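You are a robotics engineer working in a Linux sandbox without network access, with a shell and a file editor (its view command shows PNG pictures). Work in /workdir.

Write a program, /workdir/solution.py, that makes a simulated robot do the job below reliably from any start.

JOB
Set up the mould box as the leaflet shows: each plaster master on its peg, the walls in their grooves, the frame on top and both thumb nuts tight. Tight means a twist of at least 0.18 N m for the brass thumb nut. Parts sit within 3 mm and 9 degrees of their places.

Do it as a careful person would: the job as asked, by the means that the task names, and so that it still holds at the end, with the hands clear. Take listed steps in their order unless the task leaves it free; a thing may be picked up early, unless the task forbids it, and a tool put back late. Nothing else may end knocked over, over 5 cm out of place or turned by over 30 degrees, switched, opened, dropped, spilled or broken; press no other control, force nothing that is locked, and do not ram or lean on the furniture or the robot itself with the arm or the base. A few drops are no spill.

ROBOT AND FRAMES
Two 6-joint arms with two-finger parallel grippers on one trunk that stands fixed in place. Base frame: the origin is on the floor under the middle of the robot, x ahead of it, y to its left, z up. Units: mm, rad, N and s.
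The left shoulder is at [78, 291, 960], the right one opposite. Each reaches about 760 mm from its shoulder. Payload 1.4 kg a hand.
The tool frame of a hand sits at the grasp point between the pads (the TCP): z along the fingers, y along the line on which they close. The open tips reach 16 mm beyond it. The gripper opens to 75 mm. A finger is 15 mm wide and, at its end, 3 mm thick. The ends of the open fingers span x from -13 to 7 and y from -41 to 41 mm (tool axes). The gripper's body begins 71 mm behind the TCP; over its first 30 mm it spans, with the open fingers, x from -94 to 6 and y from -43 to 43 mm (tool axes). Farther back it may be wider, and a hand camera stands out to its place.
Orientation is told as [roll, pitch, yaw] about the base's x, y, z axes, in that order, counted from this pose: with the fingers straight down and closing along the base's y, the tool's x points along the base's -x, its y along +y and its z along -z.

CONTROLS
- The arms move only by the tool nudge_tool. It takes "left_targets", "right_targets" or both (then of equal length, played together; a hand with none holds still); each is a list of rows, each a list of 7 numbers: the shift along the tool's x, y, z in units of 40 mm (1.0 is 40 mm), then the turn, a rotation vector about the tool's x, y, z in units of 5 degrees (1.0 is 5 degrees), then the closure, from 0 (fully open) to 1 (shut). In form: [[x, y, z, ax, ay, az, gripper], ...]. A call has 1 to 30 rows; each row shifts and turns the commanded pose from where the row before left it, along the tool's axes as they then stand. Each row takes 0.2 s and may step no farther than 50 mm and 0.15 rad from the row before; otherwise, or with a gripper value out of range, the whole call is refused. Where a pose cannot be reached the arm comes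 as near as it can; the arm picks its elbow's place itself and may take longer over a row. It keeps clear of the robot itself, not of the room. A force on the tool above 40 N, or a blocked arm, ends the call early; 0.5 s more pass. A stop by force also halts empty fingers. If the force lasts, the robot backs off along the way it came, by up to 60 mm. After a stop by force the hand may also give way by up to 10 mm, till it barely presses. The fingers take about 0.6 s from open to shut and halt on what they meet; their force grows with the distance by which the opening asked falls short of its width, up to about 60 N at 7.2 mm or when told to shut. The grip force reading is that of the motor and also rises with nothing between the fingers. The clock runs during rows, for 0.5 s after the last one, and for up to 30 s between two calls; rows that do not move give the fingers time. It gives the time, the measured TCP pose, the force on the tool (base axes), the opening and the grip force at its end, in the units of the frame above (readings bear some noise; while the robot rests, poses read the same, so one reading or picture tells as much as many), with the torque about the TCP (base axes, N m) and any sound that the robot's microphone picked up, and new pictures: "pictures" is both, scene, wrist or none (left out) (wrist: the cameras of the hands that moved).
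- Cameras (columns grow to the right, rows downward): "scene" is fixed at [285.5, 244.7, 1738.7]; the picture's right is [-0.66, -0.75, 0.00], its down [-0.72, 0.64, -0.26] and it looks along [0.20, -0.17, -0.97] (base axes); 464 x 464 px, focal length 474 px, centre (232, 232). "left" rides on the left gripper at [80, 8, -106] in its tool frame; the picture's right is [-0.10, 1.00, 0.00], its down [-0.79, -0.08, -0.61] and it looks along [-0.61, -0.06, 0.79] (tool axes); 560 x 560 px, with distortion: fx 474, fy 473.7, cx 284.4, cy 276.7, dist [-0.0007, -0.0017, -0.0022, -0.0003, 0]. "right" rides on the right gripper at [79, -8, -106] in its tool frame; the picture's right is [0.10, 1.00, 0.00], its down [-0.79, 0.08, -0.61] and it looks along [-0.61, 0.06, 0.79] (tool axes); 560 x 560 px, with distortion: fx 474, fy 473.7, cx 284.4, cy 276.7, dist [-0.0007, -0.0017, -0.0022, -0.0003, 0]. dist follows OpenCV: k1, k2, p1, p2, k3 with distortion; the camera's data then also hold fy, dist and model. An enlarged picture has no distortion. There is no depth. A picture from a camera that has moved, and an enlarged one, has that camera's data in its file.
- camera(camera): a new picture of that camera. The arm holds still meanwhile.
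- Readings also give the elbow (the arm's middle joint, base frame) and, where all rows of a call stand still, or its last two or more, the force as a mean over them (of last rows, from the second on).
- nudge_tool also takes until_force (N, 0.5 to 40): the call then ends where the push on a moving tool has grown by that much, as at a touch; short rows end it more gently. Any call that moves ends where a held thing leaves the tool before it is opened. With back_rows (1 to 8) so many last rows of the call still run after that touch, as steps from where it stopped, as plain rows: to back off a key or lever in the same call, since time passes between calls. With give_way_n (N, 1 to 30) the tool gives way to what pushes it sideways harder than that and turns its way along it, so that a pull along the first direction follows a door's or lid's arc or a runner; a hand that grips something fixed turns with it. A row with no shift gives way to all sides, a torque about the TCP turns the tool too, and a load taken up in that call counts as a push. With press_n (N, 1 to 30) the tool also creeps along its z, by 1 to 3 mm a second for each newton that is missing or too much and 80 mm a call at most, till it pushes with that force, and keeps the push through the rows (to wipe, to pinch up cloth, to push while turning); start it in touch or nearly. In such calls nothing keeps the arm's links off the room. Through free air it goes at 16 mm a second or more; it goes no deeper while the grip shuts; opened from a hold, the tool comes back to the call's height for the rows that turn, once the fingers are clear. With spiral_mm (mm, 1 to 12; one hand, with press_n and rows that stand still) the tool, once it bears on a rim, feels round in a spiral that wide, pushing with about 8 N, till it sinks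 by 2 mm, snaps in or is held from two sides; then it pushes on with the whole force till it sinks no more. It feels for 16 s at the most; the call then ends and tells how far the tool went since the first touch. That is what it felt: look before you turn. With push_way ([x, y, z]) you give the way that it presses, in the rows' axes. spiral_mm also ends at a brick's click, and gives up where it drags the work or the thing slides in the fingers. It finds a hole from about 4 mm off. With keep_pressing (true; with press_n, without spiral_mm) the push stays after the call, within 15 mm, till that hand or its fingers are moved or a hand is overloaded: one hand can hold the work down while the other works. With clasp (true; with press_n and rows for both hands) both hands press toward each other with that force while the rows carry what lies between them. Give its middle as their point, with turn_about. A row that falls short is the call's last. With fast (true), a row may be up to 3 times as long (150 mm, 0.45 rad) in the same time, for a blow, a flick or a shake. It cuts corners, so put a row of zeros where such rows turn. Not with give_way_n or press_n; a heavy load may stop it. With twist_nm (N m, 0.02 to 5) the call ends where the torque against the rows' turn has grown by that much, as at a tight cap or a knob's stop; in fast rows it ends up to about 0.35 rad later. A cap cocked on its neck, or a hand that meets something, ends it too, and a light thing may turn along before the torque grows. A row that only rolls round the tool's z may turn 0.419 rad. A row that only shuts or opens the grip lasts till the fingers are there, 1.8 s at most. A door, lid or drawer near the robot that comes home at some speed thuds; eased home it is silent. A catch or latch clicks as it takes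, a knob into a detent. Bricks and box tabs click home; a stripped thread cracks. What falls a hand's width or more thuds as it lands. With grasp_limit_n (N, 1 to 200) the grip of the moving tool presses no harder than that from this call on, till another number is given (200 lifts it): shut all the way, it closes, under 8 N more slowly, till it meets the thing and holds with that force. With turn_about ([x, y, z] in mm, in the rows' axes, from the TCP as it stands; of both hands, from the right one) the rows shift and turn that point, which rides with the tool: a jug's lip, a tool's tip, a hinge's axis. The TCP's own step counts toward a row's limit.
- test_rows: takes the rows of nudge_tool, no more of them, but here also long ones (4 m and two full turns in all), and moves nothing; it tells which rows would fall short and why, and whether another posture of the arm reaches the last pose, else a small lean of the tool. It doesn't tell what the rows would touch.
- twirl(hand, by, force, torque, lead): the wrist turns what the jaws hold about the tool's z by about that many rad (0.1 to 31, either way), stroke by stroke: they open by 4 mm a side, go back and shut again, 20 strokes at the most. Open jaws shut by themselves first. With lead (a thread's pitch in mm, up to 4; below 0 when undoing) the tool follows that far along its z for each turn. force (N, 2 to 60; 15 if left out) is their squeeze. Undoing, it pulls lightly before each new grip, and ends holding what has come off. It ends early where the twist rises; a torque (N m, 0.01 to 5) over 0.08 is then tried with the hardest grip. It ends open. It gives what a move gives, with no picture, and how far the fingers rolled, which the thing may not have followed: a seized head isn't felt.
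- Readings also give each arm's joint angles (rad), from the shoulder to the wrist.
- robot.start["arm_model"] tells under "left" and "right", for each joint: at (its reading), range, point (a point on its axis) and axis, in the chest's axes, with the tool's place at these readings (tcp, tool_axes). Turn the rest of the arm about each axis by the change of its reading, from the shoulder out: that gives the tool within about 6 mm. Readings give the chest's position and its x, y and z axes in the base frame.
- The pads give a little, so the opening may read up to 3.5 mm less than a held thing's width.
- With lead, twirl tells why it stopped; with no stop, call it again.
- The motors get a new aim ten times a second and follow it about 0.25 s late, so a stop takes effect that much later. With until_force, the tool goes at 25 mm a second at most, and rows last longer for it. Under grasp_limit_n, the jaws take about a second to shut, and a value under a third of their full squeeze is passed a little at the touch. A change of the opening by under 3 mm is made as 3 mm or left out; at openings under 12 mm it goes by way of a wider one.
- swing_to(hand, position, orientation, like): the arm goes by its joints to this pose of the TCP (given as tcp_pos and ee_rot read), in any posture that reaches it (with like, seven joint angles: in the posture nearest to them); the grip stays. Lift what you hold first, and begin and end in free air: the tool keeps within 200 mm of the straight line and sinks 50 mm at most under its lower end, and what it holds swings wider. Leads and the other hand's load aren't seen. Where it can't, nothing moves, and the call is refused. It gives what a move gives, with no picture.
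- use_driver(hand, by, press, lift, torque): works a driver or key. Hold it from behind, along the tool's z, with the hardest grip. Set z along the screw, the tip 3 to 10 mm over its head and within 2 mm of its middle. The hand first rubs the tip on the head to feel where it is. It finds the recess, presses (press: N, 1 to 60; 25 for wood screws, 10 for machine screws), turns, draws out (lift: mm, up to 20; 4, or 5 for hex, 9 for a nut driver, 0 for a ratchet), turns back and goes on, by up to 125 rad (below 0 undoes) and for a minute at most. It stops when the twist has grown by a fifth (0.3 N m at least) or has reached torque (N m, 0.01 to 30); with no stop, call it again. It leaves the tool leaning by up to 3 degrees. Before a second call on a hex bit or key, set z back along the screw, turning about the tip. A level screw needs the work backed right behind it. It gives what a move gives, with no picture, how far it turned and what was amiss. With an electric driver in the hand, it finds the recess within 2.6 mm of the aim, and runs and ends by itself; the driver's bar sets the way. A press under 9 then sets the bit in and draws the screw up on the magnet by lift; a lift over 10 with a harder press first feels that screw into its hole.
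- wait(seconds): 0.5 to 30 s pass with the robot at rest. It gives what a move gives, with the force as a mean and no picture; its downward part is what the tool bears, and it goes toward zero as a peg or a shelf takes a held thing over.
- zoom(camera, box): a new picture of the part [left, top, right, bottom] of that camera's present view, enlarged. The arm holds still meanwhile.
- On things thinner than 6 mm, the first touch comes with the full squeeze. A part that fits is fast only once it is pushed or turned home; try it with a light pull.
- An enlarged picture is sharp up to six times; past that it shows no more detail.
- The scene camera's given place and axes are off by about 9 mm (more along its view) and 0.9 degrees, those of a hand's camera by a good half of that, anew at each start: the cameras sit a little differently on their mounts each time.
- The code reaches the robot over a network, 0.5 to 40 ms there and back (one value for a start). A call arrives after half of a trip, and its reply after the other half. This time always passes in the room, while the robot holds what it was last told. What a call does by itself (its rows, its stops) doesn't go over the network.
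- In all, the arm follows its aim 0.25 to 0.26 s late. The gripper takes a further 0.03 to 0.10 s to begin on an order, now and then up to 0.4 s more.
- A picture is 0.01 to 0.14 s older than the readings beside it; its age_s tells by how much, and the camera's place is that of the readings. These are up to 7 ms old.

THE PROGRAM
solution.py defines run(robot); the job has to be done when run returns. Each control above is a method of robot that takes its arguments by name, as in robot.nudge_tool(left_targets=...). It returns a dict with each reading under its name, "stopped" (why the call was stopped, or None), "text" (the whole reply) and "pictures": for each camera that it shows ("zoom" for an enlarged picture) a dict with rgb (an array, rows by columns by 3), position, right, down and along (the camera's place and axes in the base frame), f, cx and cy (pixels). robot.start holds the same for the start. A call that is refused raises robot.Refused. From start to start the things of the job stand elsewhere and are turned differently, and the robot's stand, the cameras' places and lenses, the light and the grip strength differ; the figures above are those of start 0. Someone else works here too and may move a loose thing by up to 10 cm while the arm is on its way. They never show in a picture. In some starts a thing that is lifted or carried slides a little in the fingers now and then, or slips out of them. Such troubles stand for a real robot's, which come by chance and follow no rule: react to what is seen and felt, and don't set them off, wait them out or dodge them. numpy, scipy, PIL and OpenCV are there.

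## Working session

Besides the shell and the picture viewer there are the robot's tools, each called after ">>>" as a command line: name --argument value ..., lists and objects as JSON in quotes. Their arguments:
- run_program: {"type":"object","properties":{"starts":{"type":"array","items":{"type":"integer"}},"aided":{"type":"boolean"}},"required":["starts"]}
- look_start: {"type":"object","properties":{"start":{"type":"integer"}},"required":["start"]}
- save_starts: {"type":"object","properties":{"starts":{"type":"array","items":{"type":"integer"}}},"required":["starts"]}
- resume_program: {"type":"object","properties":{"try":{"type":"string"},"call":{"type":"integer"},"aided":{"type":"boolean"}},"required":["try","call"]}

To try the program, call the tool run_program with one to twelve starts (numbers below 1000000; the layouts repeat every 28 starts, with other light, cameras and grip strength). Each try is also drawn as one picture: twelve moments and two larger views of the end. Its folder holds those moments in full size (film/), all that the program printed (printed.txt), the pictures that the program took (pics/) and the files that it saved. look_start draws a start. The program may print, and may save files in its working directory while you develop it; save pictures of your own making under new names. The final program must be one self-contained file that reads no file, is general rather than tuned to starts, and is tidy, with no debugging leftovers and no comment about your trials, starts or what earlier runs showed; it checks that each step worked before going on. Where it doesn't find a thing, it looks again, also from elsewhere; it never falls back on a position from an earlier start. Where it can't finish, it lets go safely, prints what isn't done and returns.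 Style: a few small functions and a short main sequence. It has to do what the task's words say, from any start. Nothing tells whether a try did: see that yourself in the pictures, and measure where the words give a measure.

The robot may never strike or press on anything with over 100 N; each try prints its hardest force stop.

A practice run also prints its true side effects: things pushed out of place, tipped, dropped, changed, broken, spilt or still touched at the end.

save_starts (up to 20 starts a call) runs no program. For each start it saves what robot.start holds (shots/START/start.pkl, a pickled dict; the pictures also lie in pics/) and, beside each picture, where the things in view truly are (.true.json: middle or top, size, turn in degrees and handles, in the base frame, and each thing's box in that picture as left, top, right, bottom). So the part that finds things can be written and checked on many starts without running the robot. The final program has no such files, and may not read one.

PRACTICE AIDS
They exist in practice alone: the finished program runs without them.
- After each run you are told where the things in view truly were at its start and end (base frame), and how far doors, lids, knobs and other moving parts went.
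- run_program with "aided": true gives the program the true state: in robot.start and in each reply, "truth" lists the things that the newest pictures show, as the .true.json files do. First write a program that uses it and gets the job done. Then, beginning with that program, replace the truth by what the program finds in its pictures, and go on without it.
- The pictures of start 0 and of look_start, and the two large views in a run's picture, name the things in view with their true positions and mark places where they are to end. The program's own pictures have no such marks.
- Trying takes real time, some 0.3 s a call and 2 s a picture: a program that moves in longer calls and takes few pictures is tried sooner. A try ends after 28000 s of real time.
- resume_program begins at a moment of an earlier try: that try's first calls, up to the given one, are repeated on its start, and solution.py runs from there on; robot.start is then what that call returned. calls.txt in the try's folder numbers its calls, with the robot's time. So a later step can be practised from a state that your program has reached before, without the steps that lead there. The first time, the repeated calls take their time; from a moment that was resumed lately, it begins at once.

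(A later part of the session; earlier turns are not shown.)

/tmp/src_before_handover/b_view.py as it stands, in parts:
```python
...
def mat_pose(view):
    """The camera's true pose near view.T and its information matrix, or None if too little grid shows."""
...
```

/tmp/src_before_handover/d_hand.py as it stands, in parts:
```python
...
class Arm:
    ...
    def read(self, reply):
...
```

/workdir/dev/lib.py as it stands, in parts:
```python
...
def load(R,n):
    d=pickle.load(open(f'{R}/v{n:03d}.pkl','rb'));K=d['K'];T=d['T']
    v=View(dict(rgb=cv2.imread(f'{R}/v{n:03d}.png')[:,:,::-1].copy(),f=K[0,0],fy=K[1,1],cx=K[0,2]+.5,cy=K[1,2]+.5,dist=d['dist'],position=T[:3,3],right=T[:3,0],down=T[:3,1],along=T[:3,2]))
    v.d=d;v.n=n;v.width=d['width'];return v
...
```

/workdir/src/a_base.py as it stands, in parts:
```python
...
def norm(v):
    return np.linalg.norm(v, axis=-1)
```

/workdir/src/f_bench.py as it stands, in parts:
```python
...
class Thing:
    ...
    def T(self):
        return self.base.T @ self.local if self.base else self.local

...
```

```bash
cd /workdir; cat dev/k.sh dev/f.sh; sed -n 1,30p dev/o.py; grep -v -E " (VIEW|go|pulse) " runs/046_start82/log.txt | cut -c1-190 | head -150
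```

```text
#!/bin/bash
# k.sh run [from to] : key lines, or all lines between two calls
d=$(ls -d /workdir/runs/$1* | head -1)
if [ -z "$2" ]; then grep -E "GRASP|TRY|SITS|STRAIGHT|TROUBLE|TEXT|STOP|SLID|stuck|unseen|slid;|NOGRID|NUT|RECOVER" $d/log.txt | grep -v "head pan" | cut -c1-${W:-150}
else awk -v a=$2 -v b=$3 '$1>=a && $1<=b' $d/log.txt | grep -v -E "${X:-pulse|CHECK|head pan}" | cut -c1-${W:-150}; fi
#!/bin/bash
# f.sh run k : the log from the last GRASP before the k-th TROUBLE up to it
d=$(ls -d /workdir/runs/$1 | head -1)
n=$(grep -n TROUBLE $d/log.txt | sed -n ${2}p | cut -d: -f1); m=$(head -$n $d/log.txt | grep -n -E "GRASP|STRAIGHTEN" | tail -1 | cut -d: -f1)
sed -n "${m},${n}p" $d/log.txt | grep -v -E "${X:-CHECK}" | tail -${N:-40} | cut -c1-${W:-130}
# o.py run cols size n[:k[:which]] ... : views with the fitted edges; k = enlargement round fit number which
exec(open('/workdir/dev/lib.py').read())
R=glob.glob('/workdir/runs/'+sys.argv[1])[0];S=int(sys.argv[3]);ims=[]
for a in sys.argv[4:]:
    n,k,w=(a.split(':')+['1','-1'][len(a.split(':'))-1:])[:3];n,k,w=int(n),float(k),int(w);v=load(R,n)
    it=[x for f in sorted(glob.glob(f'{R}/o{n:03d}_*.pkl'),key=lambda f:int(f.split('_')[-1][:-4])) for x in pickle.load(open(f,'rb'))]
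    P=[v.project(at(T,globals()[s].edges[m[:len(globals()[s].edges)] if len(m)==len(globals()[s].edges) else slice(None),0])) for s,T,m in it]
    b=int(560/k);c=np.median(P[w],0) if P and len(P[w]) else np.array([280,200]);o=(c-b/2).astype(int).clip(0,560-b)
    im=cv2.resize(v.rgb[o[1]:o[1]+b,o[0]:o[0]+b,::-1],(S,S),interpolation=cv2.INTER_CUBIC if S>b else cv2.INTER_AREA)
    for j,p in enumerate(P):
        for q in (p-o+.5)*S/b-.5: cv2.circle(im,tuple((q*16).round().astype(int).tolist()),12,[(0,0,255),(0,255,0),(255,0,255),(0,255,255)][j%4],-1,cv2.LINE_AA,4)
    cv2.putText(im,str(n),(4,16),0,.55,(0,255,255),1);ims.append(im)
tile(ims,int(sys.argv[2]))
4 right carry (270,-380,960) h 960.0 room 25.0 miss (-1.7,0.8,-2.3)
7 left carry (260,110,990) h 990.0 room 25.0 miss (-6.5,0.3,-4.8)
10 left carry (340,220,1020) h 995.31 room 25.0 miss (-0.6,0.5,-3.1)
13 left carry (340,330,990) h 990.0 room 25.0 miss (-0.9,-0.3,-4.3)
16 left carry (420,165,1020) h 994.3 room 25.0 miss (1.4,-1,-0.3)
19 left carry (520,165,990) h 990.0 room 25.0 miss (2,-0.7,-0.4)
22 left carry (520,385,990) h 989.93 room 25.0 miss (-0.1,0.8,2.2)
25 left carry (420,385,990) h 988.34 room 25.0 miss (1,0.7,-0.9)
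28 left carry (260,275,990) h 990.0 room 25.0 miss (-8.1,0,-0.7)
31 left carry (280,385,990) h 989.7 room 25.0 miss (-8,-0.3,0.9)
32 left mount (-1,-3.2,0.1) 0.66
34 left carry (270,380,960) h 960.0 room 25.0 miss (-22.8,-0.1,0.2)
37 right carry (260,-110,990) h 962.64 room 25.0 miss (1.6,0.4,0.9)
40 right carry (340,-220,1020) h 988.27 room 25.0 miss (-0.6,0.5,1.8)
43 right carry (340,-330,990) h 990.0 room 25.0 miss (-0.6,-0.1,0.7)
46 right carry (420,-165,1020) h 989.12 room 25.0 miss (0.2,0.3,0.4)
49 right carry (520,-165,990) h 990.0 room 25.0 miss (2.6,0,-2)
52 right carry (520,-385,990) h 990.0 room 25.0 miss (1.4,0.6,8.2)
55 right carry (420,-385,990) h 980.95 room 25.0 miss (0,0,-0.2)
58 right carry (260,-275,990) h 990.0 room 25.0 miss (0,0.7,-1.2)
61 right carry (280,-385,990) h 990.0 room 25.0 miss (0.8,-0.1,1)
62 right mount (-1.9,6.4,13.5) 0.76
62  there? plate (2429.2,148.2,0) 0.62
62  there? frame (2509.6,-123.9,14) 0.95
62  there? holder (2538.8,329,0) 0.5
62  there? long wall (0,0.1,0) 0.84
62  there? long wall (0,-0.1,0) 0.52
62  there? short wall (0,0.1,0) 0.91
62  there? short wall (0,0,0) 0.88
62  found wall block 0.67 T[50.4,0.3,0.5 y-1 t0]
62  found double step 0.57 T[-104.8,360.2,0.0 y-108 t0]
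62  found column 0.6 T[50.5,0.2,0.0 y15 t0]
62  found floor square 0.8 T[-1.1,0.5,0.0 y0 t0]
62  found thumb nut 0.46 T[4.0,-72.5,0.5 y4 t0]
62  found thumb nut 0.56 T[-0.9,0.6,0.5 y11 t0]
62 CHECKPOINT survey
62 GRASP column left cost 1.86 at (286.2,54.5) lean 0.0 to (280,-12)
64 right carry (270,-380,960) h 960.0 room 25.0 miss (1.2,-0.2,-1.4)
66 left carry (286,55,817) h 829.0 room 15.01 miss (2.8,0,-0.1)
67  sight column (-0.2,0,0) (0,0,0) s 0.81 T[50.3,0.2,0.0 y15 t0]
69  sight column (0,-0.1,0) (0,0,0) s 0.76 T[50.3,0.0,0.0 y15 t0]
73  grip 0 -> 20.2 26.3
73   grasp miss (-0.1,0.1,0.4) (-0.2,0.3,0)
74  sight column (0,0,0) (0,0,0) s 0.73 T[49.6,0.1,-0.0 y15 t1]
76  load column (0,0,0) (0,0,0) ncc 0.8 0.8 T[49.7,0.3,-0.4 y15 t1]
78 left carry (279,-11,788) h 794.42 room 25.0 miss (1.4,-2.2,1.4)
79  load column (0,0,0) (0,0,0) ncc 0.76 0.76 T[50.1,0.2,-0.3 y15 t1]
81  load column (0,0,0) (0,0,0) ncc 0.78 0.78 T[49.8,-0.1,-0.1 y15 t1]
82   put at height -0.12 tilt 0.35
84  grip 36.7 -> 37.1 0.1
85 GRASP plate left cost 5.53 at (429.2,148.2) lean 0.0 to (340,60)
87 left carry (408,196,820) h 847.9 room 19.9 miss (0.9,0.2,0.1)
88  sight plate (-0.1,-0.1,0) (0,0,0) s 0.93 T[49.4,-0.2,0.0 y-0 t0]
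91  sight plate (0,0,0) (0,0,0) s 0.87 T[49.4,-0.1,0.0 y-0 t0]
94  grip 0 -> 19.2 52.9
94   grasp miss (-0.8,-0.1,1) (0,0,-0.2)
95   slid; miss (-4.7,-4.4,-0.7) (-0.8,1.4,-0.8) F (-2.9,3.6,0.7,-0.1,-0.2,0.1)
97  grip 24.2 -> 24.2 0.1
100  sight plate (2.2,2.8,0) (0,0,0.6) s 0.89 T[49.5,-0.1,0.0 y0 t0]
100 GRASP wall block left cost 3.28 at (399.1,380.6) lean 0.0 to (357.8,37.7)
102 left carry (398,381,815) h 805.63 room 19.56 miss (-0.7,-0.4,-1.9)
103  sight wall block (-0.2,-0.2,0) (0,0,0.6) s 0.94 T[50.2,0.1,0.5 y-0 t0]
105  sight wall block (0.1,-0.1,0) (0,0,0.1) s 0.94 T[50.3,0.1,0.5 y-0 t0]
107  grip 0 -> 37.8 21.1
107   grasp miss (0,1.3,0.4) (-0.3,-0.1,-0.1)
108  sight wall block (0.2,-0.2,0) (-0.3,-0.3,0) s 0.87 T[50.3,0.2,-0.3 y-0 t0]
110  load wall block (0,0,0) (0,0,0) ncc 0.92 0.92 T[49.8,0.1,0.6 y-0 t0]
110 CHECKPOINT picked wall block
112 left carry (359,39,810) h 792.41 room 15.33 miss (1.9,-0.2,0.4)
113  load wall block (0,0,0) (0,0,0) ncc 0.62 0.62 T[49.8,0.1,0.0 y0 t1]
113  sight plate (0,0.2,0) (0,0,0) s 0.94 T[49.5,0.1,0.0 y0 t0]
115  anchor 0.94 (-0.1,-0.3,0.1)
115  load wall block (0,0,0) (0,0,0) ncc 0.66 0.66 T[49.4,0.6,-0.1 y0 t1]
115  sight plate (0,-0.1,0) (0,0,0) s 0.94 T[49.5,0.1,0.0 y0 t0]
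116   before (0.2,0,8) (0,0,-0.2)
118   landed (0,0.2,0) (-0.1,0,-0.1) 5.94
119  load wall block (0,0,0.5) (0,0,0) ncc 0.68 0.68 T[77.2,-10.1,51.5 y38 t1]
119  sight plate (0.6,2.3,0) (0,0,-3) s 0.04 T[50.1,2.3,0.0 y-3 t0]
119 TROUBLE the plate is not where it was
119 CHECKPOINT trouble
123 left carry (260,110,990) h 867.66 room 25.0 miss (-28.3,-0.5,-1.9)
126 left carry (340,220,1020) h 921.66 room 25.0 miss (1.9,-1.1,-1)
129 left carry (340,330,990) h 990.0 room 25.0 miss (0.5,-0.4,-2.1)
134 left carry (420,165,1020) h 991.69 room 25.0 miss (-19.1,8.5,-0.7)
137 left carry (520,165,990) h 990.0 room 25.0 miss (1.1,-0.4,-0.5)
140 left carry (520,385,990) h 990.0 room 25.0 miss (3,0.6,2.5)
143 left carry (420,385,990) h 988.23 room 25.0 miss (1.2,0.3,0)
146 left carry (260,275,990) h 990.0 room 25.0 miss (-15.7,-1.7,-1)
149 left carry (280,385,990) h 990.0 room 25.0 miss (-12.9,1.4,0.9)
152 left carry (270,380,960) h 960.0 room 25.0 miss (-13.5,0.6,-0.9)
155 right carry (260,-110,990) h 962.33 room 25.0 miss (0.8,-0.1,0.1)
158 right carry (340,-220,1020) h 990.66 room 25.0 miss (0,0.1,-0.4)
161 right carry (340,-330,990) h 990.0 room 25.0 miss (0.2,0.5,1.2)
164 right carry (420,-165,1020) h 988.5 room 25.0 miss (0.7,0.1,-0.7)
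167 right carry (520,-165,990) h 990.0 room 25.0 miss (1.1,1,-2.1)
170 right carry (520,-385,990) h 990.0 room 25.0 miss (2,1.9,5)
173 right carry (420,-385,990) h 984.11 room 25.0 miss (0.5,-1,-0.1)
176 right carry (260,-275,990) h 990.0 room 25.0 miss (1.6,-0.8,-1.8)
179 right carry (280,-385,990) h 989.7 room 25.0 miss (-0.1,0,1.4)
180 right mount (-0.3,-0.1,0.1) 0.78
180  there? plate (3.5,-0.3,0) 0.11
180  there? frame (0,0,0) 0.96
180  there? holder (-9.1,-95.6,0) 0.25
180  there? long wall (-0.3,0,0) 0.06
180  there? long wall (0.7,0.3,0) 0.1
180  there? short wall (0.9,1.6,0) 0.11
180  there? short wall (2.3,-0.3,0) 0.1
180  found double step 0.67 T[590.4,269.6,0.0 y-62 t0]
180  found column 0.66 T[-0.5,1.1,0.0 y-1 t0]
180  found floor square 0.83 T[-1.1,0.5,0.0 y-0 t0]
180  found thumb nut 0.64 T[-0.9,0.6,0.5 y12 t0]
180  found thumb nut 0.33 T[-2322.7,100.7,0.5 y4 t0]
180   likely [(550.0, 262.0, 775.0, np.float32(0.24)), (566.0, 221.0, 769.0, np.float32(0.22)), (566.0, 221.0, 769.0, np.float32(0.22)), (575.0, 222.0, 758.0, np.float32(0.22))]
180 INSPECT long wall 0.35 tilt 88.18 (550.1,260.3,776.4) 761.32 T[28.1,-55.7,9.4 y168 t0]
180   likely [(550.0, 262.0, 775.0, np.float32(0.24)), (566.0, 221.0, 769.0, np.float32(0.22)), (566.0, 221.0, 769.0, np.float32(0.22)), (575.0, 222.0, 758.0, np.float32(0.22))]
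180 INSPECT long wall 0.35 tilt 88.18 (550.1,260.3,776.4) 761.32 T[28.1,-55.7,9.4 y168 t0]
180   likely [(548.0, 243.0, 784.0, np.float32(0.29)), (551.0, 245.0, 780.0, np.float32(0.27)), (551.0, 245.0, 780.0, np.float32(0.26)), (551.0, 245.0, 779.0, np.float32(0.26))]
180 INSPECT short wall 0.4 tilt 5.58 (548.2,243.1,784.5) 760.57 T[68.2,-66.9,17.5 y2 t0]
180   likely [(548.0, 243.0, 784.0, np.float32(0.29)), (551.0, 245.0, 780.0, np.float32(0.27)), (551.0, 245.0, 780.0, np.float32(0.26)), (551.0, 245.0, 779.0, np.float32(0.26))]
180 INSPECT short wall 0.4 tilt 5.58 (548.2,243.1,784.5) 760.57 T[68.2,-66.9,17.5 y2 t0]
180   spots [(336.0, -183.0, 748.0, 0.4), (338.0, -237.0, 748.0, 0.12), (332.0, -135.0, 769.0, 0.05)]
182 right carry (319,-148,815) h 814.87 room 25.0 miss (3.2,0.9,1.7)
185 right carry (305,-177,815) h 814.18 room 25.0 miss (1.9,0.2,0.1)
188 right carry (315,-207,806) h 805.77 room 25.0 miss (1.5,1.8,0.4)
191 right carry (337,-184,815) h 805.64 room 25.0 miss (-0.6,0.1,-0.2)
192   spots [(336.0, -193.0, 748.0, 0.46), (338.0, -167.0, 748.0, 0.04), (132.0, -475.0, 748.0, 0.0)]
192 INSPECT thumb nut (324,-168,748) 0.93 tilt 0.43 (339.1,-188.7,747.8) T[-0.9,0.3,0.8 y-15 t0]
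192 CHECKPOINT survey
194 left carry (357,37,810) h 809.92 room 25.0 miss (0.2,0.6,-0.2)
195  load wall block (0,0,0) (0,0,0) ncc 0.67 0.67 T[50.2,-49.9,-0.4 y0 t1]
195  sight plate (-13.5,-5.7,0) (0,0,0) s 0.2 T[36.0,-5.7,0.0 y0 t0]
195 TROUBLE the plate is not where it was
195 CHECKPOINT trouble
198 left carry (295,-45,786) h 792.43 room 20.65 miss (2.4,-0.9,0.7)
199  load wall block (0,0,0) (0,0,0) ncc 0.68 0.68 T[50.3,-50.5,-0.3 y-0 t1]
201  load wall block (0,0,0) (0,0,0) ncc 0.74 0.74 T[50.4,-50.8,-0.0 y-0 t1]
202   put at height -1.64 tilt 0.12
204  grip 54.3 -> 53.8 0.1
208 right carry (270,-380,960) h 869.78 room 25.0 miss (1.5,-0.9,-1)
211 left carry (260,110,990) h 798.0 room 18.31 miss (1.4,0,-1.2)
214 left carry (340,220,1020) h 983.94 room 25.0 miss (-6.5,2.7,-4.5)
217 left carry (340,330,990) h 990.0 room 25.0 miss (0.4,-1.1,-2.7)
220 left carry (420,165,1020) h 989.75 room 25.0 miss (-11.9,5.5,-1.5)
223 left carry (520,165,990) h 990.0 room 25.0 miss (1.6,-0.7,-2.1)
226 left carry (520,385,990) h 990.0 room 25.0 miss (0.6,-0.5,4.2)
229 left carry (420,385,990) h 983.99 room 25.0 miss (-0.2,0.9,0.6)
232 left carry (260,275,990) h 983.36 room 25.0 miss (-8.5,-0.3,-1.5)
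235 left carry (280,385,990) h 984.95 room 25.0 miss (2.6,-0.6,0.3)
236 left mount (0.1,0.6,-0.4) 0.68
238 left carry (270,380,960) h 960.0 room 25.0 miss (-27.6,-0.3,0)
```

```bash
cd /workdir && grep -E " VIEW" runs/046_start82/log.txt | head -24; for r in runs/04[36]_start*; do echo $r $(grep -E " VIEW" $r/log.txt | head -4 | awk '{print $4 $5}'); done; python3 dev/o.py 046_start82 3 560 0 1 2
```

```text
0  VIEW 0  (28.4,25.8,-1.2)
1  VIEW 1  (-16.7,-3.8,-6.5)
8  VIEW 2  (-0.1,-0.1,0.5)
11  VIEW 3  (1.3,-0.4,0.8)
14  VIEW 4  (1.9,1.2,0)
17  VIEW 5  (-3.5,-6.1,0.4)
20  VIEW 6  (-0.5,-0.5,-0.5)
23  VIEW 7  (-0.1,1.3,0.5)
26  VIEW 8  (1.7,-2.3,-0.5)
29  VIEW 9  (2.3,0.2,-1)
32  VIEW 10  (-2.8,-0.8,0.4)
38  VIEW 11  (-13.1,13.9,-0.8)
41  VIEW 12  (0.3,2.5,1)
44  VIEW 13  (0.2,0.9,-0.2)
47  VIEW 14  (1.9,-2,0.8)
50  VIEW 15  (0.2,-0.4,-0.2)
53  VIEW 16  (-0.2,1.8,-0.8)
56  VIEW 17  (1.1,0.6,0.7)
59  VIEW 18  (0.5,-1.3,-0.7)
62  VIEW 19  (-0.5,-0.1,-0.6)
67  VIEW 20  (2.1,5,-0.5)
69  VIEW 21  (1,0.5,0)
74  VIEW 22  (0.1,0,0)
76  VIEW 23  (0.2,0.2,-0.1)
runs/043_start53 (-9.4,21.5,0.2) (-15.3,-8.6,-6.8) (-0.3,-0.1,-3.3) (-1.2,-3.5,3.2)
runs/043_start55 (-15.4,24,-6.3) (14.5,3,3.3) (-13.1,-0.5,-1.8) (-0.9,-1.4,2.2)
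runs/043_start65 (-4.9,26.7,-11.3) (10.9,1.7,-1) (-8.6,-8.4,-1) (-1.1,-2.6,1.8)
runs/043_start66 (-7,18,-2.9) (-7.7,3.9,-0.7) (-5.5,-6.8,-1.3) (-1.8,-2,1.2)
runs/043_start67 (-3.9,11.5,-5.9) (-8.7,-0.4,1.1) (-12,-0.7,-1.3) (-1.3,-1.5,4.3)
runs/043_start68 (-6.5,13.8,-9.2) (-9.7,11.3,0.2) (-7.3,-1.5,-2.6) (-1.4,-2.2,2.4)
runs/043_start69 (-11,18.4,-6.4) (-2.7,6.3,-4.1) (-2.2,-2.8,0.6) (0.2,-2,1.9)
runs/043_start70 (-11.7,8.3,-0.4) (-5.2,7.6,6) (-1.4,7.6,-1.7) (-1.1,-1,2.3)
runs/043_start71 (-5.3,15.1,-15.3) (-5.2,8.9,5.5) (-8.4,-1.4,-0.5) (-2.2,-4.1,0.8)
runs/043_start72 (-9.2,13.5,-0.2) (-3.4,5.5,-7.3) (-5.2,-3.6,-1.2) (-0.7,-1.3,1.3)
runs/046_start73 (-17.1,16.3,0) (0.4,7.1,-3.7) (2.2,5,-0.9) (-0.7,-0.3,0.7)
runs/046_start74 (-11.5,20.5,-1.7) (-2.1,-1.4,-4.2) (-0.2,-1.7,-1.1) (-1,-1.3,1.8)
runs/046_start75 (-9.5,27,2.1) (-16.7,-2.5,-4.5) (2.8,-0.2,-1.3) (-1,-1.3,1.3)
runs/046_start76 (-14.8,18,-1.4) (-0.1,-15.2,4.3) (2.3,-0.8,-1.4) (-1.3,-0.9,2)
runs/046_start77 (-8.1,17.7,3.8) (-6.6,-6.3,-0.9) (-5.3,-5.2,-2.3) (-1.8,-2,2.1)
runs/046_start78 (-8.6,16.2,-2.9) (-6.3,-0.6,-2.7) (-4.9,0.8,-2.5) (-1.9,-2.5,2.4)
runs/046_start79 (-12.7,15.1,-1.1) (-7.4,-5.3,0.4) (-1.5,-1.3,0) (-0.5,-1.2,0.9)
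runs/046_start80 (-6.7,22.2,-13.6) (-11.5,1,-9.3) (-6.4,-5.9,-2.1) (-2.1,-4.2,1.8)
runs/046_start81 (-2.3,5.7,2.9) (-9.6,-6.2,-4.7) (-0.1,-0.4,-1.6) (-0.7,-0.5,3.5)
runs/046_start82 (28.4,25.8,-1.2) (-16.7,-3.8,-6.5) (-0.1,-0.1,0.5) (1.3,-0.4,0.8)
runs/046_start83 (-17.2,26.3,3.1) (22.2,0.6,-6) (-5.8,-2.6,-1) (-0.5,-0.7,0.5)
runs/046_start84 (-14.8,16.5,6.3) (-1,3,-3.4) (8,-0.2,2) (0.1,-0.3,-0.4)
```

View /workdir/v/a.png

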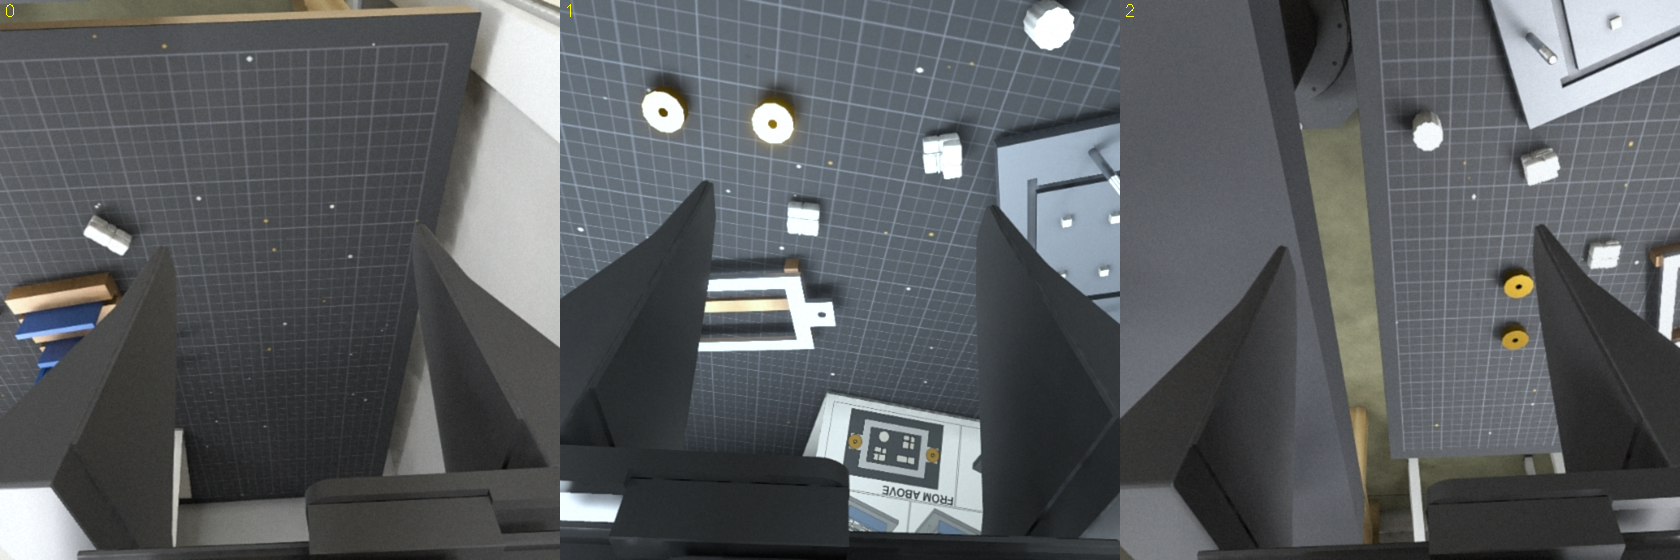

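```bash
cd /workdir && dev/k.sh 046_start82 112 120; python3 - <<'E'
import glob,pickle,numpy as np,re
np.set_printoptions(precision=1,suppress=True,linewidth=200)
for r in sorted(glob.glob('/workdir/runs/04[36]_start*')):
    L=open(r+'/log.txt').read().split('\n');n=[l for l in L if 'CHECKPOINT survey' in l][0].split()[0]
    st=pickle.load(open(f'{r}/ck_{n}.pkl','rb'))
    V=[(int(l.split()[2]),np.array(eval(l.split()[-1]))) for l in L if ' VIEW' in l]
    big=[(k,v.tolist()) for k,v in V if k>1 and np.linalg.norm(v)>14]
    print(r[-11:],[a['error'][6:9] for a in st['arms']],np.sqrt(np.diag(st['arms'][0]['doubt'])[6:9]),len(V),big[:6],len(big))
E
```

```text
112 left carry (359,39,810) h 792.41 room 15.33 miss (1.9,-0.2,0.4)
113  VIEW 33  (2.7,4.3,-2.1)
113  load wall block (0,0,0) (0,0,0) ncc 0.62 0.62 T[49.8,0.1,0.0 y0 t1]
113  sight plate (0,0.2,0) (0,0,0) s 0.94 T[49.5,0.1,0.0 y0 t0]
114  go (0.8,-0.7,-0.3) (0,-4,6,-2,0,2)
115  VIEW 34 NOGRID (0,0,0)
115  anchor 0.94 (-0.1,-0.3,0.1)
115  load wall block (0,0,0) (0,0,0) ncc 0.66 0.66 T[49.4,0.6,-0.1 y0 t1]
115  sight plate (0,-0.1,0) (0,0,0) s 0.94 T[49.5,0.1,0.0 y0 t0]
116   before (0.2,0,8) (0,0,-0.2)
117  go (-0.3,0.6,-3.6) (0,-7,-3,8,0,0)
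118  go (0.1,0.2,-2.5) (0,-4,-3,9,1,0)
118   landed (0,0.2,0) (-0.1,0,-0.1) 5.94
119  VIEW 35  (27.3,-10.2,51.5)
119  load wall block (0,0,0.5) (0,0,0) ncc 0.68 0.68 T[77.2,-10.1,51.5 y38 t1]
119  sight plate (0.6,2.3,0) (0,0,-3) s 0.04 T[50.1,2.3,0.0 y-3 t0]
119 TROUBLE the plate is not where it was
120  go (2,-1.2,2.3) (1,0,11,-3,0,0)
043_start53 [array([ 0.3, 15.3,  1. ]), array([-6.3, 13.8,  0.5])] [1.  0.6 1.8] 156 [] 0
043_start55 [array([-31.9,  16.3,  -1.4]), array([-5.9, 15.8, -0.6])] [0.8 0.5 1.5] 220 [] 0
043_start65 [array([-36. ,  16.5,  -4.9]), array([-12.6,  15.5,  -0.7])] [0.8 0.6 1.5] 176 [] 0
043_start66 [array([-14.2,  16.2,  -1.1]), array([-28.5,  13.7,  -0.2])] [1.  0.6 1.7] 137 [] 0
043_start67 [array([-9.4, 21.5,  4.8]), array([-4.4, 17.5, -3. ])] [0.8 0.5 1.7] 184 [] 0
043_start68 [array([-9.7, 11.3,  3.1]), array([-3.4, 14.1,  0.3])] [1.  0.7 1.8] 176 [] 0
043_start69 [array([-15.2,  16.2,   3.4]), array([-20.1,  17.5,   1.2])] [0.8 0.5 1.6] 155 [] 0
043_start70 [array([-10.4,  12.7,   1.4]), array([-13.1,  14.2,   1. ])] [0.8 0.5 1.6] 184 [] 0
043_start71 [array([-9.5, 12.7,  1.5]), array([-13.2,  16.4,   0.5])] [1.  0.6 1.8] 216 [] 0
043_start72 [array([-14.3,  13. ,   4.1]), array([-19.5,  15.6,   1.5])] [1.  0.7 1.8] 157 [] 0
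046_start73 [array([-7.9, 12.6, -1.6]), array([-23.8,  12.6,  -0.1])] [0.9 0.6 1.6] 633 [] 0
046_start74 [array([-5.1, 16.6,  0.2]), array([-21.5,  12.6,   1.2])] [1.  0.7 1.8] 295 [] 0
046_start75 [array([ 3.9, 11.6, -3. ]), array([-11.7,  15.4,   0.1])] [0.9 0.6 1.7] 311 [] 0
046_start76 [array([-13. ,  16.6,   0.2]), array([ 3.7, 15.5, -1.5])] [1.  0.7 1.7] 311 [] 0
046_start77 [array([-12.7,  16. ,   2.1]), array([-2.4, 16.4, -3.2])] [0.9 0.6 1.7] 232 [] 0
046_start78 [array([-6.3, 18.5,  0.9]), array([-10.7,  17. ,  -1.5])] [1.  0.6 1.7] 307 [(58, [-6.7, 5.2, -13.7])] 1
046_start79 [array([-13.4,  11.9,   0.1]), array([-4. , 13.2, -0.3])] [0.5 0.5 1.6] 222 [] 0
046_start80 [array([-5.2, 17.2, -1.4]), array([-27.7,  15.9,  -3.2])] [1.  0.7 1.8] 266 [] 0
046_start81 [array([ 0.8, 15. ,  0.8]), array([-6.3, 12.9,  0.7])] [0.8 0.5 1.7] 230 [(126, [-5.9, 1.0, -15.5]), (182, [14.8, -17.4, 16.3])] 2
046_start82 [array([19.1, 17.5,  1.6]), array([-14.1,  20.1,  -0.9])] [0.8 0.4 1.8] 433 [(11, [-13.1, 13.9, -0.8]), (35, [27.3, -10.2, 51.5]), (36, [-50.7, -8.1, -70.2]), (38, [19.2, 8.5, -0.4]), (39, [-24.3, -19.1, -1.3]), (41, [-6.7, 22.5, -0.1])] 39
046_start83 [array([-32.5,  14.6,  -4.4]), array([-5.7, 15.9,  0.2])] [0.8 0.5 1.5] 304 [(101, [4.5, -1.7, 15.3]), (102, [-7.0, -2.3, -16.1]), (205, [4.7, -1.1, 13.4]), (206, [-5.5, -1.8, -13.1]), (257, [8.3, -2.3, 23.5]), (258, [-10.6, -2.5, -23.1])] 6
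046_start84 [array([-11.4,  10.1,  -1.2]), array([-19.8,  13.4,   1.6])] [0.8 0.5 1.5] 307 [(197, [14.3, 22.5, 39.5]), (200, [-5.1, -5.9, -41.1]), (201, [1.3, -26.4, -3.8])] 3
```

```bash
cd /workdir && cat > dev/t33.py <<'E'
exec(open('/workdir/dev/lib.py').read())
import re
rows=[]
for r in sorted(glob.glob('/workdir/runs/04[36]_start*')):
    V=[(int(l.split()[2]),np.array(eval(l.split()[-1]))) for l in open(r+'/log.txt') if ' VIEW' in l and 'NOGRID' not in l]
    if r.endswith('82'): V=V[:37]
    for k,d in V:
        if k>11 and (abs(d[2])>6.5 or norm(d)>11):
            v=load(r,k);f=mat_pose(v)
            sd=np.sqrt(np.diag(inv(f[1]))) if f else np.zeros(6)
            print(r[-11:],k,d,getattr(v,'grid',None),'sd',sd[:3],np.degrees(sd[3:]),'h %.0f'%(v.T[2,3]-740),'tilt %.0f'%np.degrees(np.arccos(-v.d['tool'][2,2])))
E
python3 dev/t33.py; python3 dev/o.py 046_start82 3 420 34 35 36; cp v/a.png /tmp/1.png; python3 dev/o.py 046_start83 3 420 101 205 257; cp v/a.png /tmp/2.png; python3 dev/o.py 046_start81 2 420 126 182; cp v/a.png /tmp/3.png;  python3 dev/o.py 046_start84 1 420 197; python3 -c "
import cv2,numpy as np
r=cv2.imread;cv2.imwrite('v/a.png',np.vstack([r('/tmp/1.png'),r('/tmp/2.png'),np.hstack([r('/tmp/3.png'),r('v/a.png')])]))"
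```

```text
043_start55 33 [ 2.3 -1.7 11.3] (360, 0.79) sd [0.44 0.48 0.46] [0.05 0.08 0.05] h 310 tilt 24
043_start55 34 [ -5.8  -1.4 -10.9] (716, 0.97) sd [0.22 0.29 0.23] [0.04 0.05 0.03] h 293 tilt 18
043_start55 118 [ 2.2 -1.2 10.1] (540, 0.91) sd [0.4  0.42 0.33] [0.05 0.07 0.04] h 309 tilt 24
043_start55 119 [ -4.3  -0.9 -10.6] (715, 0.96) sd [0.23 0.26 0.25] [0.03 0.05 0.02] h 293 tilt 20
043_start55 204 [ 1.5 -1.1  6.6] (553, 0.9) sd [0.34 0.39 0.33] [0.04 0.07 0.04] h 306 tilt 24
043_start55 205 [-2.7 -1.4 -6.6] (720, 0.96) sd [0.24 0.32 0.24] [0.04 0.05 0.03] h 297 tilt 19
046_start74 64 [ 1.5  4.  -7.6] (328, 0.88) sd [0.28 0.15 0.22] [0.05 0.08 0.04] h 157 tilt 16
046_start74 261 [ 0.6  4.2 -6.7] (444, 0.92) sd [0.23 0.13 0.17] [0.04 0.06 0.04] h 154 tilt 16
046_start75 94 [ 8.9 -4.4  5.4] (569, 0.92) sd [0.22 0.15 0.15] [0.04 0.04 0.02] h 214 tilt 1
046_start78 57 [ 0.8 -4.8  7.1] (128, 0.77) sd [1.04 1.44 1.3 ] [0.2  0.19 0.09] h 341 tilt 12
046_start78 58 [ -6.7   5.2 -13.7] (288, 0.87) sd [0.6  0.79 0.34] [0.12 0.09 0.05] h 342 tilt 2
046_start78 247 [ -1.  -11.    3.7] (99, 0.67) sd [1.6  1.41 1.58] [0.2  0.27 0.09] h 341 tilt 11
046_start79 218 [-0.4 -1.1 -6.8] (337, 0.88) sd [0.46 0.29 0.24] [0.06 0.11 0.04] h 223 tilt 1
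046_start80 62 [-0.7  0.4 -8.1] (720, 0.94) sd [0.15 0.18 0.09] [0.05 0.04 0.02] h 183 tilt 14
046_start80 106 [-2.6  6.1 -7.5] (510, 0.89) sd [0.6  0.8  0.34] [0.14 0.09 0.03] h 342 tilt 1
046_start80 149 [  0.2 -13.3  -3.8] (90, 0.66) sd [1.29 1.53 1.38] [0.21 0.23 0.1 ] h 328 tilt 12
046_start80 216 [-0.8  1.4  7.1] (445, 0.86) sd [0.76 0.95 0.39] [0.15 0.11 0.04] h 357 tilt 1
046_start80 260 [-2.5  1.3 -9.7] (470, 0.87) sd [0.6  0.93 0.36] [0.16 0.09 0.04] h 339 tilt 1
046_start81 126 [ -5.9   1.  -15.5] (247, 0.88) sd [0.64 0.9  0.4 ] [0.14 0.09 0.06] h 340 tilt 3
046_start81 178 [-7.2  7.7 -4.9] (582, 0.95) sd [0.13 0.19 0.15] [0.05 0.05 0.03] h 160 tilt 2
046_start81 182 [ 14.8 -17.4  16.3] (282, 0.77) sd [0.66 0.66 0.74] [0.1  0.1  0.04] h 374 tilt 1
046_start81 197 [-0.2  3.4 11.8] (94, 0.64) sd [1.44 1.46 1.25] [0.2  0.22 0.08] h 351 tilt 11
046_start81 198 [  0.4   2.7 -13.7] (233, 0.81) sd [1.12 0.99 0.87] [0.16 0.19 0.06] h 342 tilt 2
046_start82 35 [ 27.3 -10.2  51.5] (114, 0.58) sd [0.44 0.18 0.37] [0.06 0.08 0.08] h 191 tilt 1
046_start82 36 [-50.7  -8.1 -70.2] (254, 0.78) sd [0.47 0.34 0.42] [0.07 0.09 0.03] h 287 tilt 1
046_start82 37 [-2.2 -9.3  9. ] (671, 0.96) sd [0.31 0.37 0.33] [0.06 0.04 0.02] h 375 tilt 12
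046_start83 101 [ 4.5 -1.7 15.3] (532, 0.91) sd [0.4  0.41 0.37] [0.04 0.07 0.04] h 323 tilt 25
046_start83 102 [ -7.   -2.3 -16.1] (776, 0.97) sd [0.23 0.34 0.24] [0.04 0.04 0.03] h 313 tilt 21
046_start83 179 [ 3.1 -0.7  9.7] (619, 0.92) sd [0.33 0.32 0.33] [0.03 0.06 0.03] h 316 tilt 24
046_start83 180 [ -5.   -2.  -10.1] (852, 0.96) sd [0.22 0.27 0.24] [0.03 0.05 0.02] h 298 tilt 18
046_start83 205 [ 4.7 -1.1 13.4] (565, 0.91) sd [0.38 0.33 0.35] [0.03 0.07 0.03] h 314 tilt 24
046_start83 206 [ -5.5  -1.8 -13.1] (748, 0.94) sd [0.24 0.28 0.26] [0.03 0.05 0.02] h 299 tilt 19
046_start83 231 [ 3.5 -0.1  9.8] (637, 0.91) sd [0.34 0.36 0.32] [0.04 0.06 0.03] h 314 tilt 24
046_start83 232 [ -4.1  -1.9 -10.1] (862, 0.98) sd [0.21 0.32 0.22] [0.04 0.04 0.03] h 303 tilt 19
046_start83 257 [ 8.3 -2.3 23.5] (450, 0.92) sd [0.56 0.5  0.44] [0.05 0.09 0.05] h 322 tilt 26
046_start83 258 [-10.6  -2.5 -23.1] (796, 0.97) sd [0.22 0.27 0.24] [0.03 0.04 0.02] h 307 tilt 19
046_start84 197 [14.3 22.5 39.5] (79, 0.42) sd [0. 0. 0.] [0. 0. 0.] h 203 tilt 29
046_start84 200 [ -5.1  -5.9 -41.1] (333, 0.93) sd [0.14 0.1  0.24] [0.06 0.04 0.04] h 124 tilt 24
046_start84 201 [  1.3 -26.4  -3.8] (372, 0.9) sd [0.15 0.2  0.17] [0.04 0.04 0.03] h 176 tilt 18
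```

View /workdir/v/a.png

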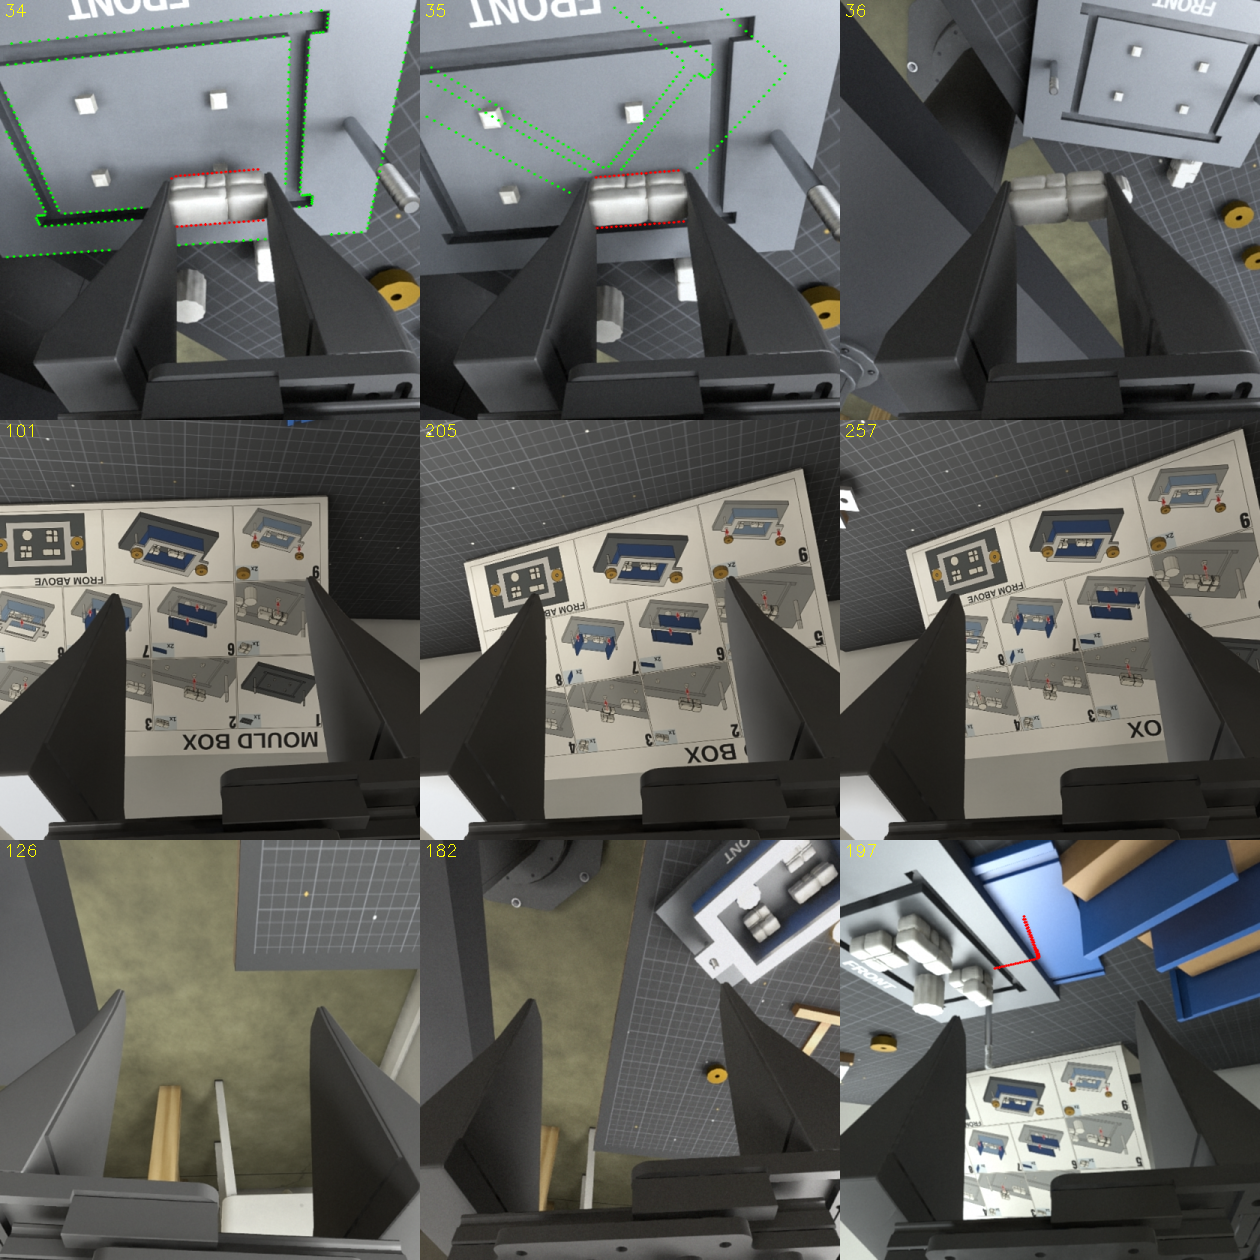

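```bash
cd /workdir && for s in 73 74 76 78; do echo == $s; grep -E "found|TROUBLE|GRASP|INSPECT|there\? (plate|holder)" runs/046_start$s/log.txt | cut -c1-150 | head -$([ $s = 73 ] && echo 60 || echo 24); done
```

```text
== 73
62  there? plate (2463.8,32.7,0) 0.92
62  there? holder (2443.1,257.7,0) 0.7
62  found wall block 0.87 -
62  found double step 0.81 T[-0.3,-0.7,0.0 y-0 t0]
62  found column 0.89 T[-0.7,-1.7,0.0 y13 t0]
62  found floor square 0.84 T[-0.8,-1.1,0.0 y0 t0]
62  found thumb nut 0.85 T[-1.0,-1.3,0.5 y10 t0]
62  found thumb nut 0.85 T[-1.4,-0.8,0.5 y-15 t0]
62 GRASP floor square right cost 1.08 at (234.9,9.2) lean 0.0 to (232,36)
83 GRASP floor square right cost 1.01 at (231,33) lean 0.0 to (232,36)
103 GRASP floor square right cost 0.93 at (232.1,36.6) lean 0.0 to (232,36)
127 GRASP floor square right cost 0.96 at (232.1,36.3) lean 0.0 to (232,36)
147 GRASP floor square right cost 0.93 at (230.4,36) lean 0.0 to (232,36)
167 GRASP floor square right cost 0.93 at (233.4,37.5) lean 0.0 to (232,36)
187 TROUBLE the plate can't be moved
191 GRASP floor square right cost 1.53 at (233.4,36.6) lean 0.25 to (232,36)
213 GRASP floor square right cost 5.05 at (230.1,33.4) lean 0.25 to (232,52)
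232 GRASP floor square right cost 1.8 at (230.9,48) lean 0.25 to (232,36)
254 GRASP floor square right cost 5.03 at (231.5,34.2) lean 0.25 to (232,52)
274 GRASP floor square right cost 2.18 at (231.8,52.2) lean 0.25 to (248,132)
294 GRASP column left cost 20.7 at (304,75.6) lean 0.0 to (312,100)
321 TROUBLE the plate can't be moved
385  there? plate (0.1,-0.1,0) 0.92
385  there? holder (0,0,0) 0.78
385  found wall block 0.86 -
385  found double step 0.8 T[-0.3,-0.6,0.0 y1 t0]
385  found column 0.89 T[-1.0,-1.4,0.0 y11 t0]
385  found floor square 0.79 T[-1.5,-0.7,0.0 y2 t0]
385  found thumb nut 0.85 T[-1.4,-0.8,0.5 y-10 t0]
385  found thumb nut 0.84 T[-1.1,-1.2,0.5 y-12 t0]
399 INSPECT column (314,94,755) 0.96 tilt 0.05 (324.9,84.6,752.4) T[-1.1,-1.4,0.4 y-9 t0]
399 GRASP double step right cost 1.51 at (345.4,-22.3) lean 0.0 to (248,52)
420 GRASP plate left cost 4.16 at (463.9,32.6) lean 0.0 to (320,-20)
443 GRASP wall block left cost 2.71 at (253.6,228.5) lean 0.0 to (294.5,-16.2)
479 GRASP double step right cost 3.16 at (250.4,54) lean 0.0 to (337.4,16.9)
504 TROUBLE dropped on purpose
568  there? plate (0,0,0) 0.92
568  there? holder (0,0,0) 0.68
568  found double step 0.48 T[-3.0,-1.6,3.0 y-6 t139]
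568  found column 0.84 T[-0.9,-1.5,0.0 y-0 t0]
568  found floor square 0.76 -
568  found thumb nut 0.87 T[-1.1,-1.1,0.5 y14 t0]
568  found thumb nut 0.84 T[-1.4,-0.8,0.5 y14 t0]
583 INSPECT double step (256,60,748) 1.0 tilt 138.56 (264.7,50.8,748.7) T[-1.3,-1.2,0.7 y-179 t139]
600 INSPECT double step (252.4,66.1,748.7) 0.98 tilt 138.67 (264.7,50.7,748.7) T[-1.3,-1.3,0.7 y-180 t139]
600 GRASP double step left cost 6.32 at (256.7,60.2) lean 2.27 to (280,329)
633 INSPECT double step (284.6,337,752.5) 0.93 tilt 88.19 (297.1,322.3,752.1) T[-0.9,-0.7,-0.9 y-89 t90]
633 GRASP double step left cost 5.74 at (284.4,348.6) lean 0.87 to (295.1,357.6)
665 INSPECT double step (294.3,354.2,753) 1.04 tilt 139.13 (309.1,334.4,748.5) T[-0.9,-1.6,0.5 y179 t139]
665 GRASP double step left cost 3.86 at (300.5,343.5) lean 1.75 to (299.8,345.7)
701 INSPECT double step (293.2,355.3,752.5) 0.91 tilt 85.08 (305.6,339.2,752) T[-0.4,-1.8,-1.0 y-177 t90]
701 GRASP double step left cost 8.71 at (289.4,364.8) lean 1.05 to (294.7,375.5)
733 INSPECT double step (293,370.6,754.6) 1.06 tilt 139.44 (306.1,353.3,748.6) T[-0.9,-0.7,0.6 y179 t139]
733 GRASP double step left cost 3.62 at (296.4,361.9) lean 1.75 to (299.8,361.7)
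768 INSPECT double step (293.6,371.8,752.5) 0.91 tilt 83.96 (306,355.3,752.1) T[-1.0,-1.7,-0.9 y-177 t90]
768 GRASP double step left cost 7.33 at (289.7,380.8) lean 1.05 to (294.7,359.5)
803 INSPECT double step (297.2,357.7,754.6) 1.04 tilt 139.35 (311,340.1,748.5) T[-1.0,-0.9,0.5 y179 t139]
803 TROUBLE the double step will not stand upright
864  there? plate (0,0,0) 0.92
864  there? holder (0.1,-0.1,0) 0.78
== 74
62  there? plate (2520.7,-46,0) 0.95
62  there? holder (2511.2,230.5,0) 0.83
62  found wall block 0.91 T[0.1,-2.1,0.5 y0 t0]
62  found double step 0.77 T[-0.4,-1.7,0.0 y1 t0]
62  found column 0.87 T[-0.2,-2.1,0.0 y-13 t0]
62  found floor square 0.87 T[0.3,-1.9,0.0 y-0 t0]
62  found thumb nut 0.88 T[-0.5,-1.8,0.5 y12 t0]
62  found thumb nut 0.85 T[0.3,-1.8,0.5 y0 t0]
62 GRASP double step right cost 1.58 at (356.3,-24.4) lean 0.0 to (280,-92)
84 GRASP column left cost 1.54 at (386.5,39.2) lean 0.0 to (312,228)
108 GRASP plate right cost 9.92 at (520.7,-46) lean 0.0 to (340,0)
128 GRASP wall block right cost 4.04 at (298.8,135.2) lean 0.0 to (343.5,-35.8)
159 GRASP double step right cost 3.21 at (272.7,-94.9) lean 0.0 to (313.9,9.3)
162 TROUBLE the double step is not where it was
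226  there? plate (0,-0.1,0) 0.95
226  there? holder (0,0,0) 0.84
226  found double step 0.76 T[-0.2,-2.3,0.0 y-2 t0]
226  found column 0.92 T[-0.4,-1.6,0.0 y14 t0]
226  found floor square 0.85 T[0.3,-2.0,0.0 y1 t0]
226  found thumb nut 0.89 T[-0.5,-1.8,0.5 y12 t0]
226  found thumb nut 0.84 T[0.2,-1.8,0.5 y-2 t0]
241 INSPECT double step (268,-162,755) 0.79 tilt 1.85 (274.8,-169.5,750.9) T[-0.2,-2.5,-0.1 y-0 t0]
241 GRASP double step right cost 3.77 at (262.9,-154.2) lean 0.0 to (313.9,9.1)
271 GRASP column left cost 1.23 at (309.3,229.7) lean 0.0 to (344,25.6)
== 76
62  there? plate (2460.4,105.7,0) 0.94
62  there? holder (2449,299.5,0) 0.67
62  found wall block 0.84 T[-0.9,-0.0,0.5 y-2 t0]
62  found double step 0.8 T[-0.6,-0.2,0.0 y-2 t0]
62  found column 0.92 T[-0.6,-0.4,0.0 y14 t0]
62  found floor square 0.82 T[-0.9,-0.4,0.0 y0 t0]
62  found thumb nut 0.89 T[-1.0,-0.3,0.5 y-6 t0]
62  found thumb nut 0.86 T[-0.8,0.0,0.5 y13 t0]
62 GRASP wall block left cost 2.07 at (223.8,170.3) lean 0.0 to (248,196)
82 GRASP double step left cost 1.78 at (265.1,85.1) lean 0.0 to (312,228)
85 TROUBLE the double step is not where it was
145  there? plate (0,0,0) 0.93
145  there? holder (-0.1,0.1,0) 0.72
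145  found wall block 0.87 T[-1.1,-0.5,0.5 y-2 t0]
145  found double step 0.75 T[-0.8,-0.2,0.0 y-1 t0]
145  found column 0.89 T[-0.6,-0.5,0.0 y2 t0]
145  found floor square 0.81 T[-1.0,-0.5,0.0 y0 t0]
145  found thumb nut 0.83 T[-0.7,-0.0,0.5 y-14 t0]
145  found thumb nut 0.86 T[-0.9,-0.3,0.5 y-12 t0]
159 INSPECT double step (218,24,748) 0.74 tilt 2.7 (229.1,15.6,750.6) T[-0.9,-0.4,-0.4 y0 t0]
159 GRASP floor square right cost 3.16 at (328.7,27.8) lean 0.0 to (296,4)
183 GRASP plate left cost 5.67 at (460.4,105.7) lean 0.0 to (380,80)
201 GRASP wall block left cost 3.34 at (246.6,196.8) lean 0.0 to (280,244)
221 GRASP wall block left cost 3.29 at (277.3,246.2) lean 0.0 to (373.7,53)
== 78
62  there? plate (2542,219.7,0) 0.97
62  there? holder (2497.7,448.4,0) 0.66
62  found wall block 0.91 T[0.3,0.9,0.5 y-0 t0]
62  found double step 0.87 T[0.4,1.1,0.0 y-1 t0]
62  found column 0.94 T[1.1,1.3,0.0 y-3 t0]
62  found floor square 0.81 T[0.7,1.4,0.0 y-1 t0]
62  found thumb nut 0.87 T[0.4,1.3,0.5 y12 t0]
62  found thumb nut 0.84 T[0.8,1.5,0.5 y13 t0]
62 GRASP floor square left cost 20.73 at (397.4,90.7) lean 0.0 to (344,36)
86 GRASP wall block left cost 0.95 at (410,166.2) lean 0.0 to (328,212)
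106 GRASP thumb nut left cost 1.88 at (483.1,77.6) lean 0.0 to (408,4)
127 GRASP plate left cost 10.58 at (542,219.7) lean 0.0 to (420,160)
142 GRASP wall block left cost 2.26 at (329.3,212.8) lean 0.0 to (446.5,183.7)
145 TROUBLE the wall block is not where it was
205  there? plate (-0.1,0,0) 0.94
205  there? holder (0,0,0) 0.67
205  found wall block 0.91 T[1.0,1.2,0.5 y-1 t0]
205  found double step 0.87 T[0.4,1.0,0.0 y-0 t0]
205  found column 0.9 T[1.1,1.2,0.0 y-1 t0]
205  found floor square 0.8 T[1.2,1.1,0.0 y0 t0]
205  found thumb nut 0.88 T[0.7,1.3,0.5 y-15 t0]
205  found thumb nut 0.85 T[0.9,1.5,0.5 y15 t0]
219 INSPECT wall block (316,272,755) 0.89 tilt 1.93 (331.1,252.2,749.5) T[1.1,1.2,0.5 y-0 t0]
219 GRASP wall block left cost 2.26 at (319.1,267.6) lean 0.0 to (446.4,183.7)
```

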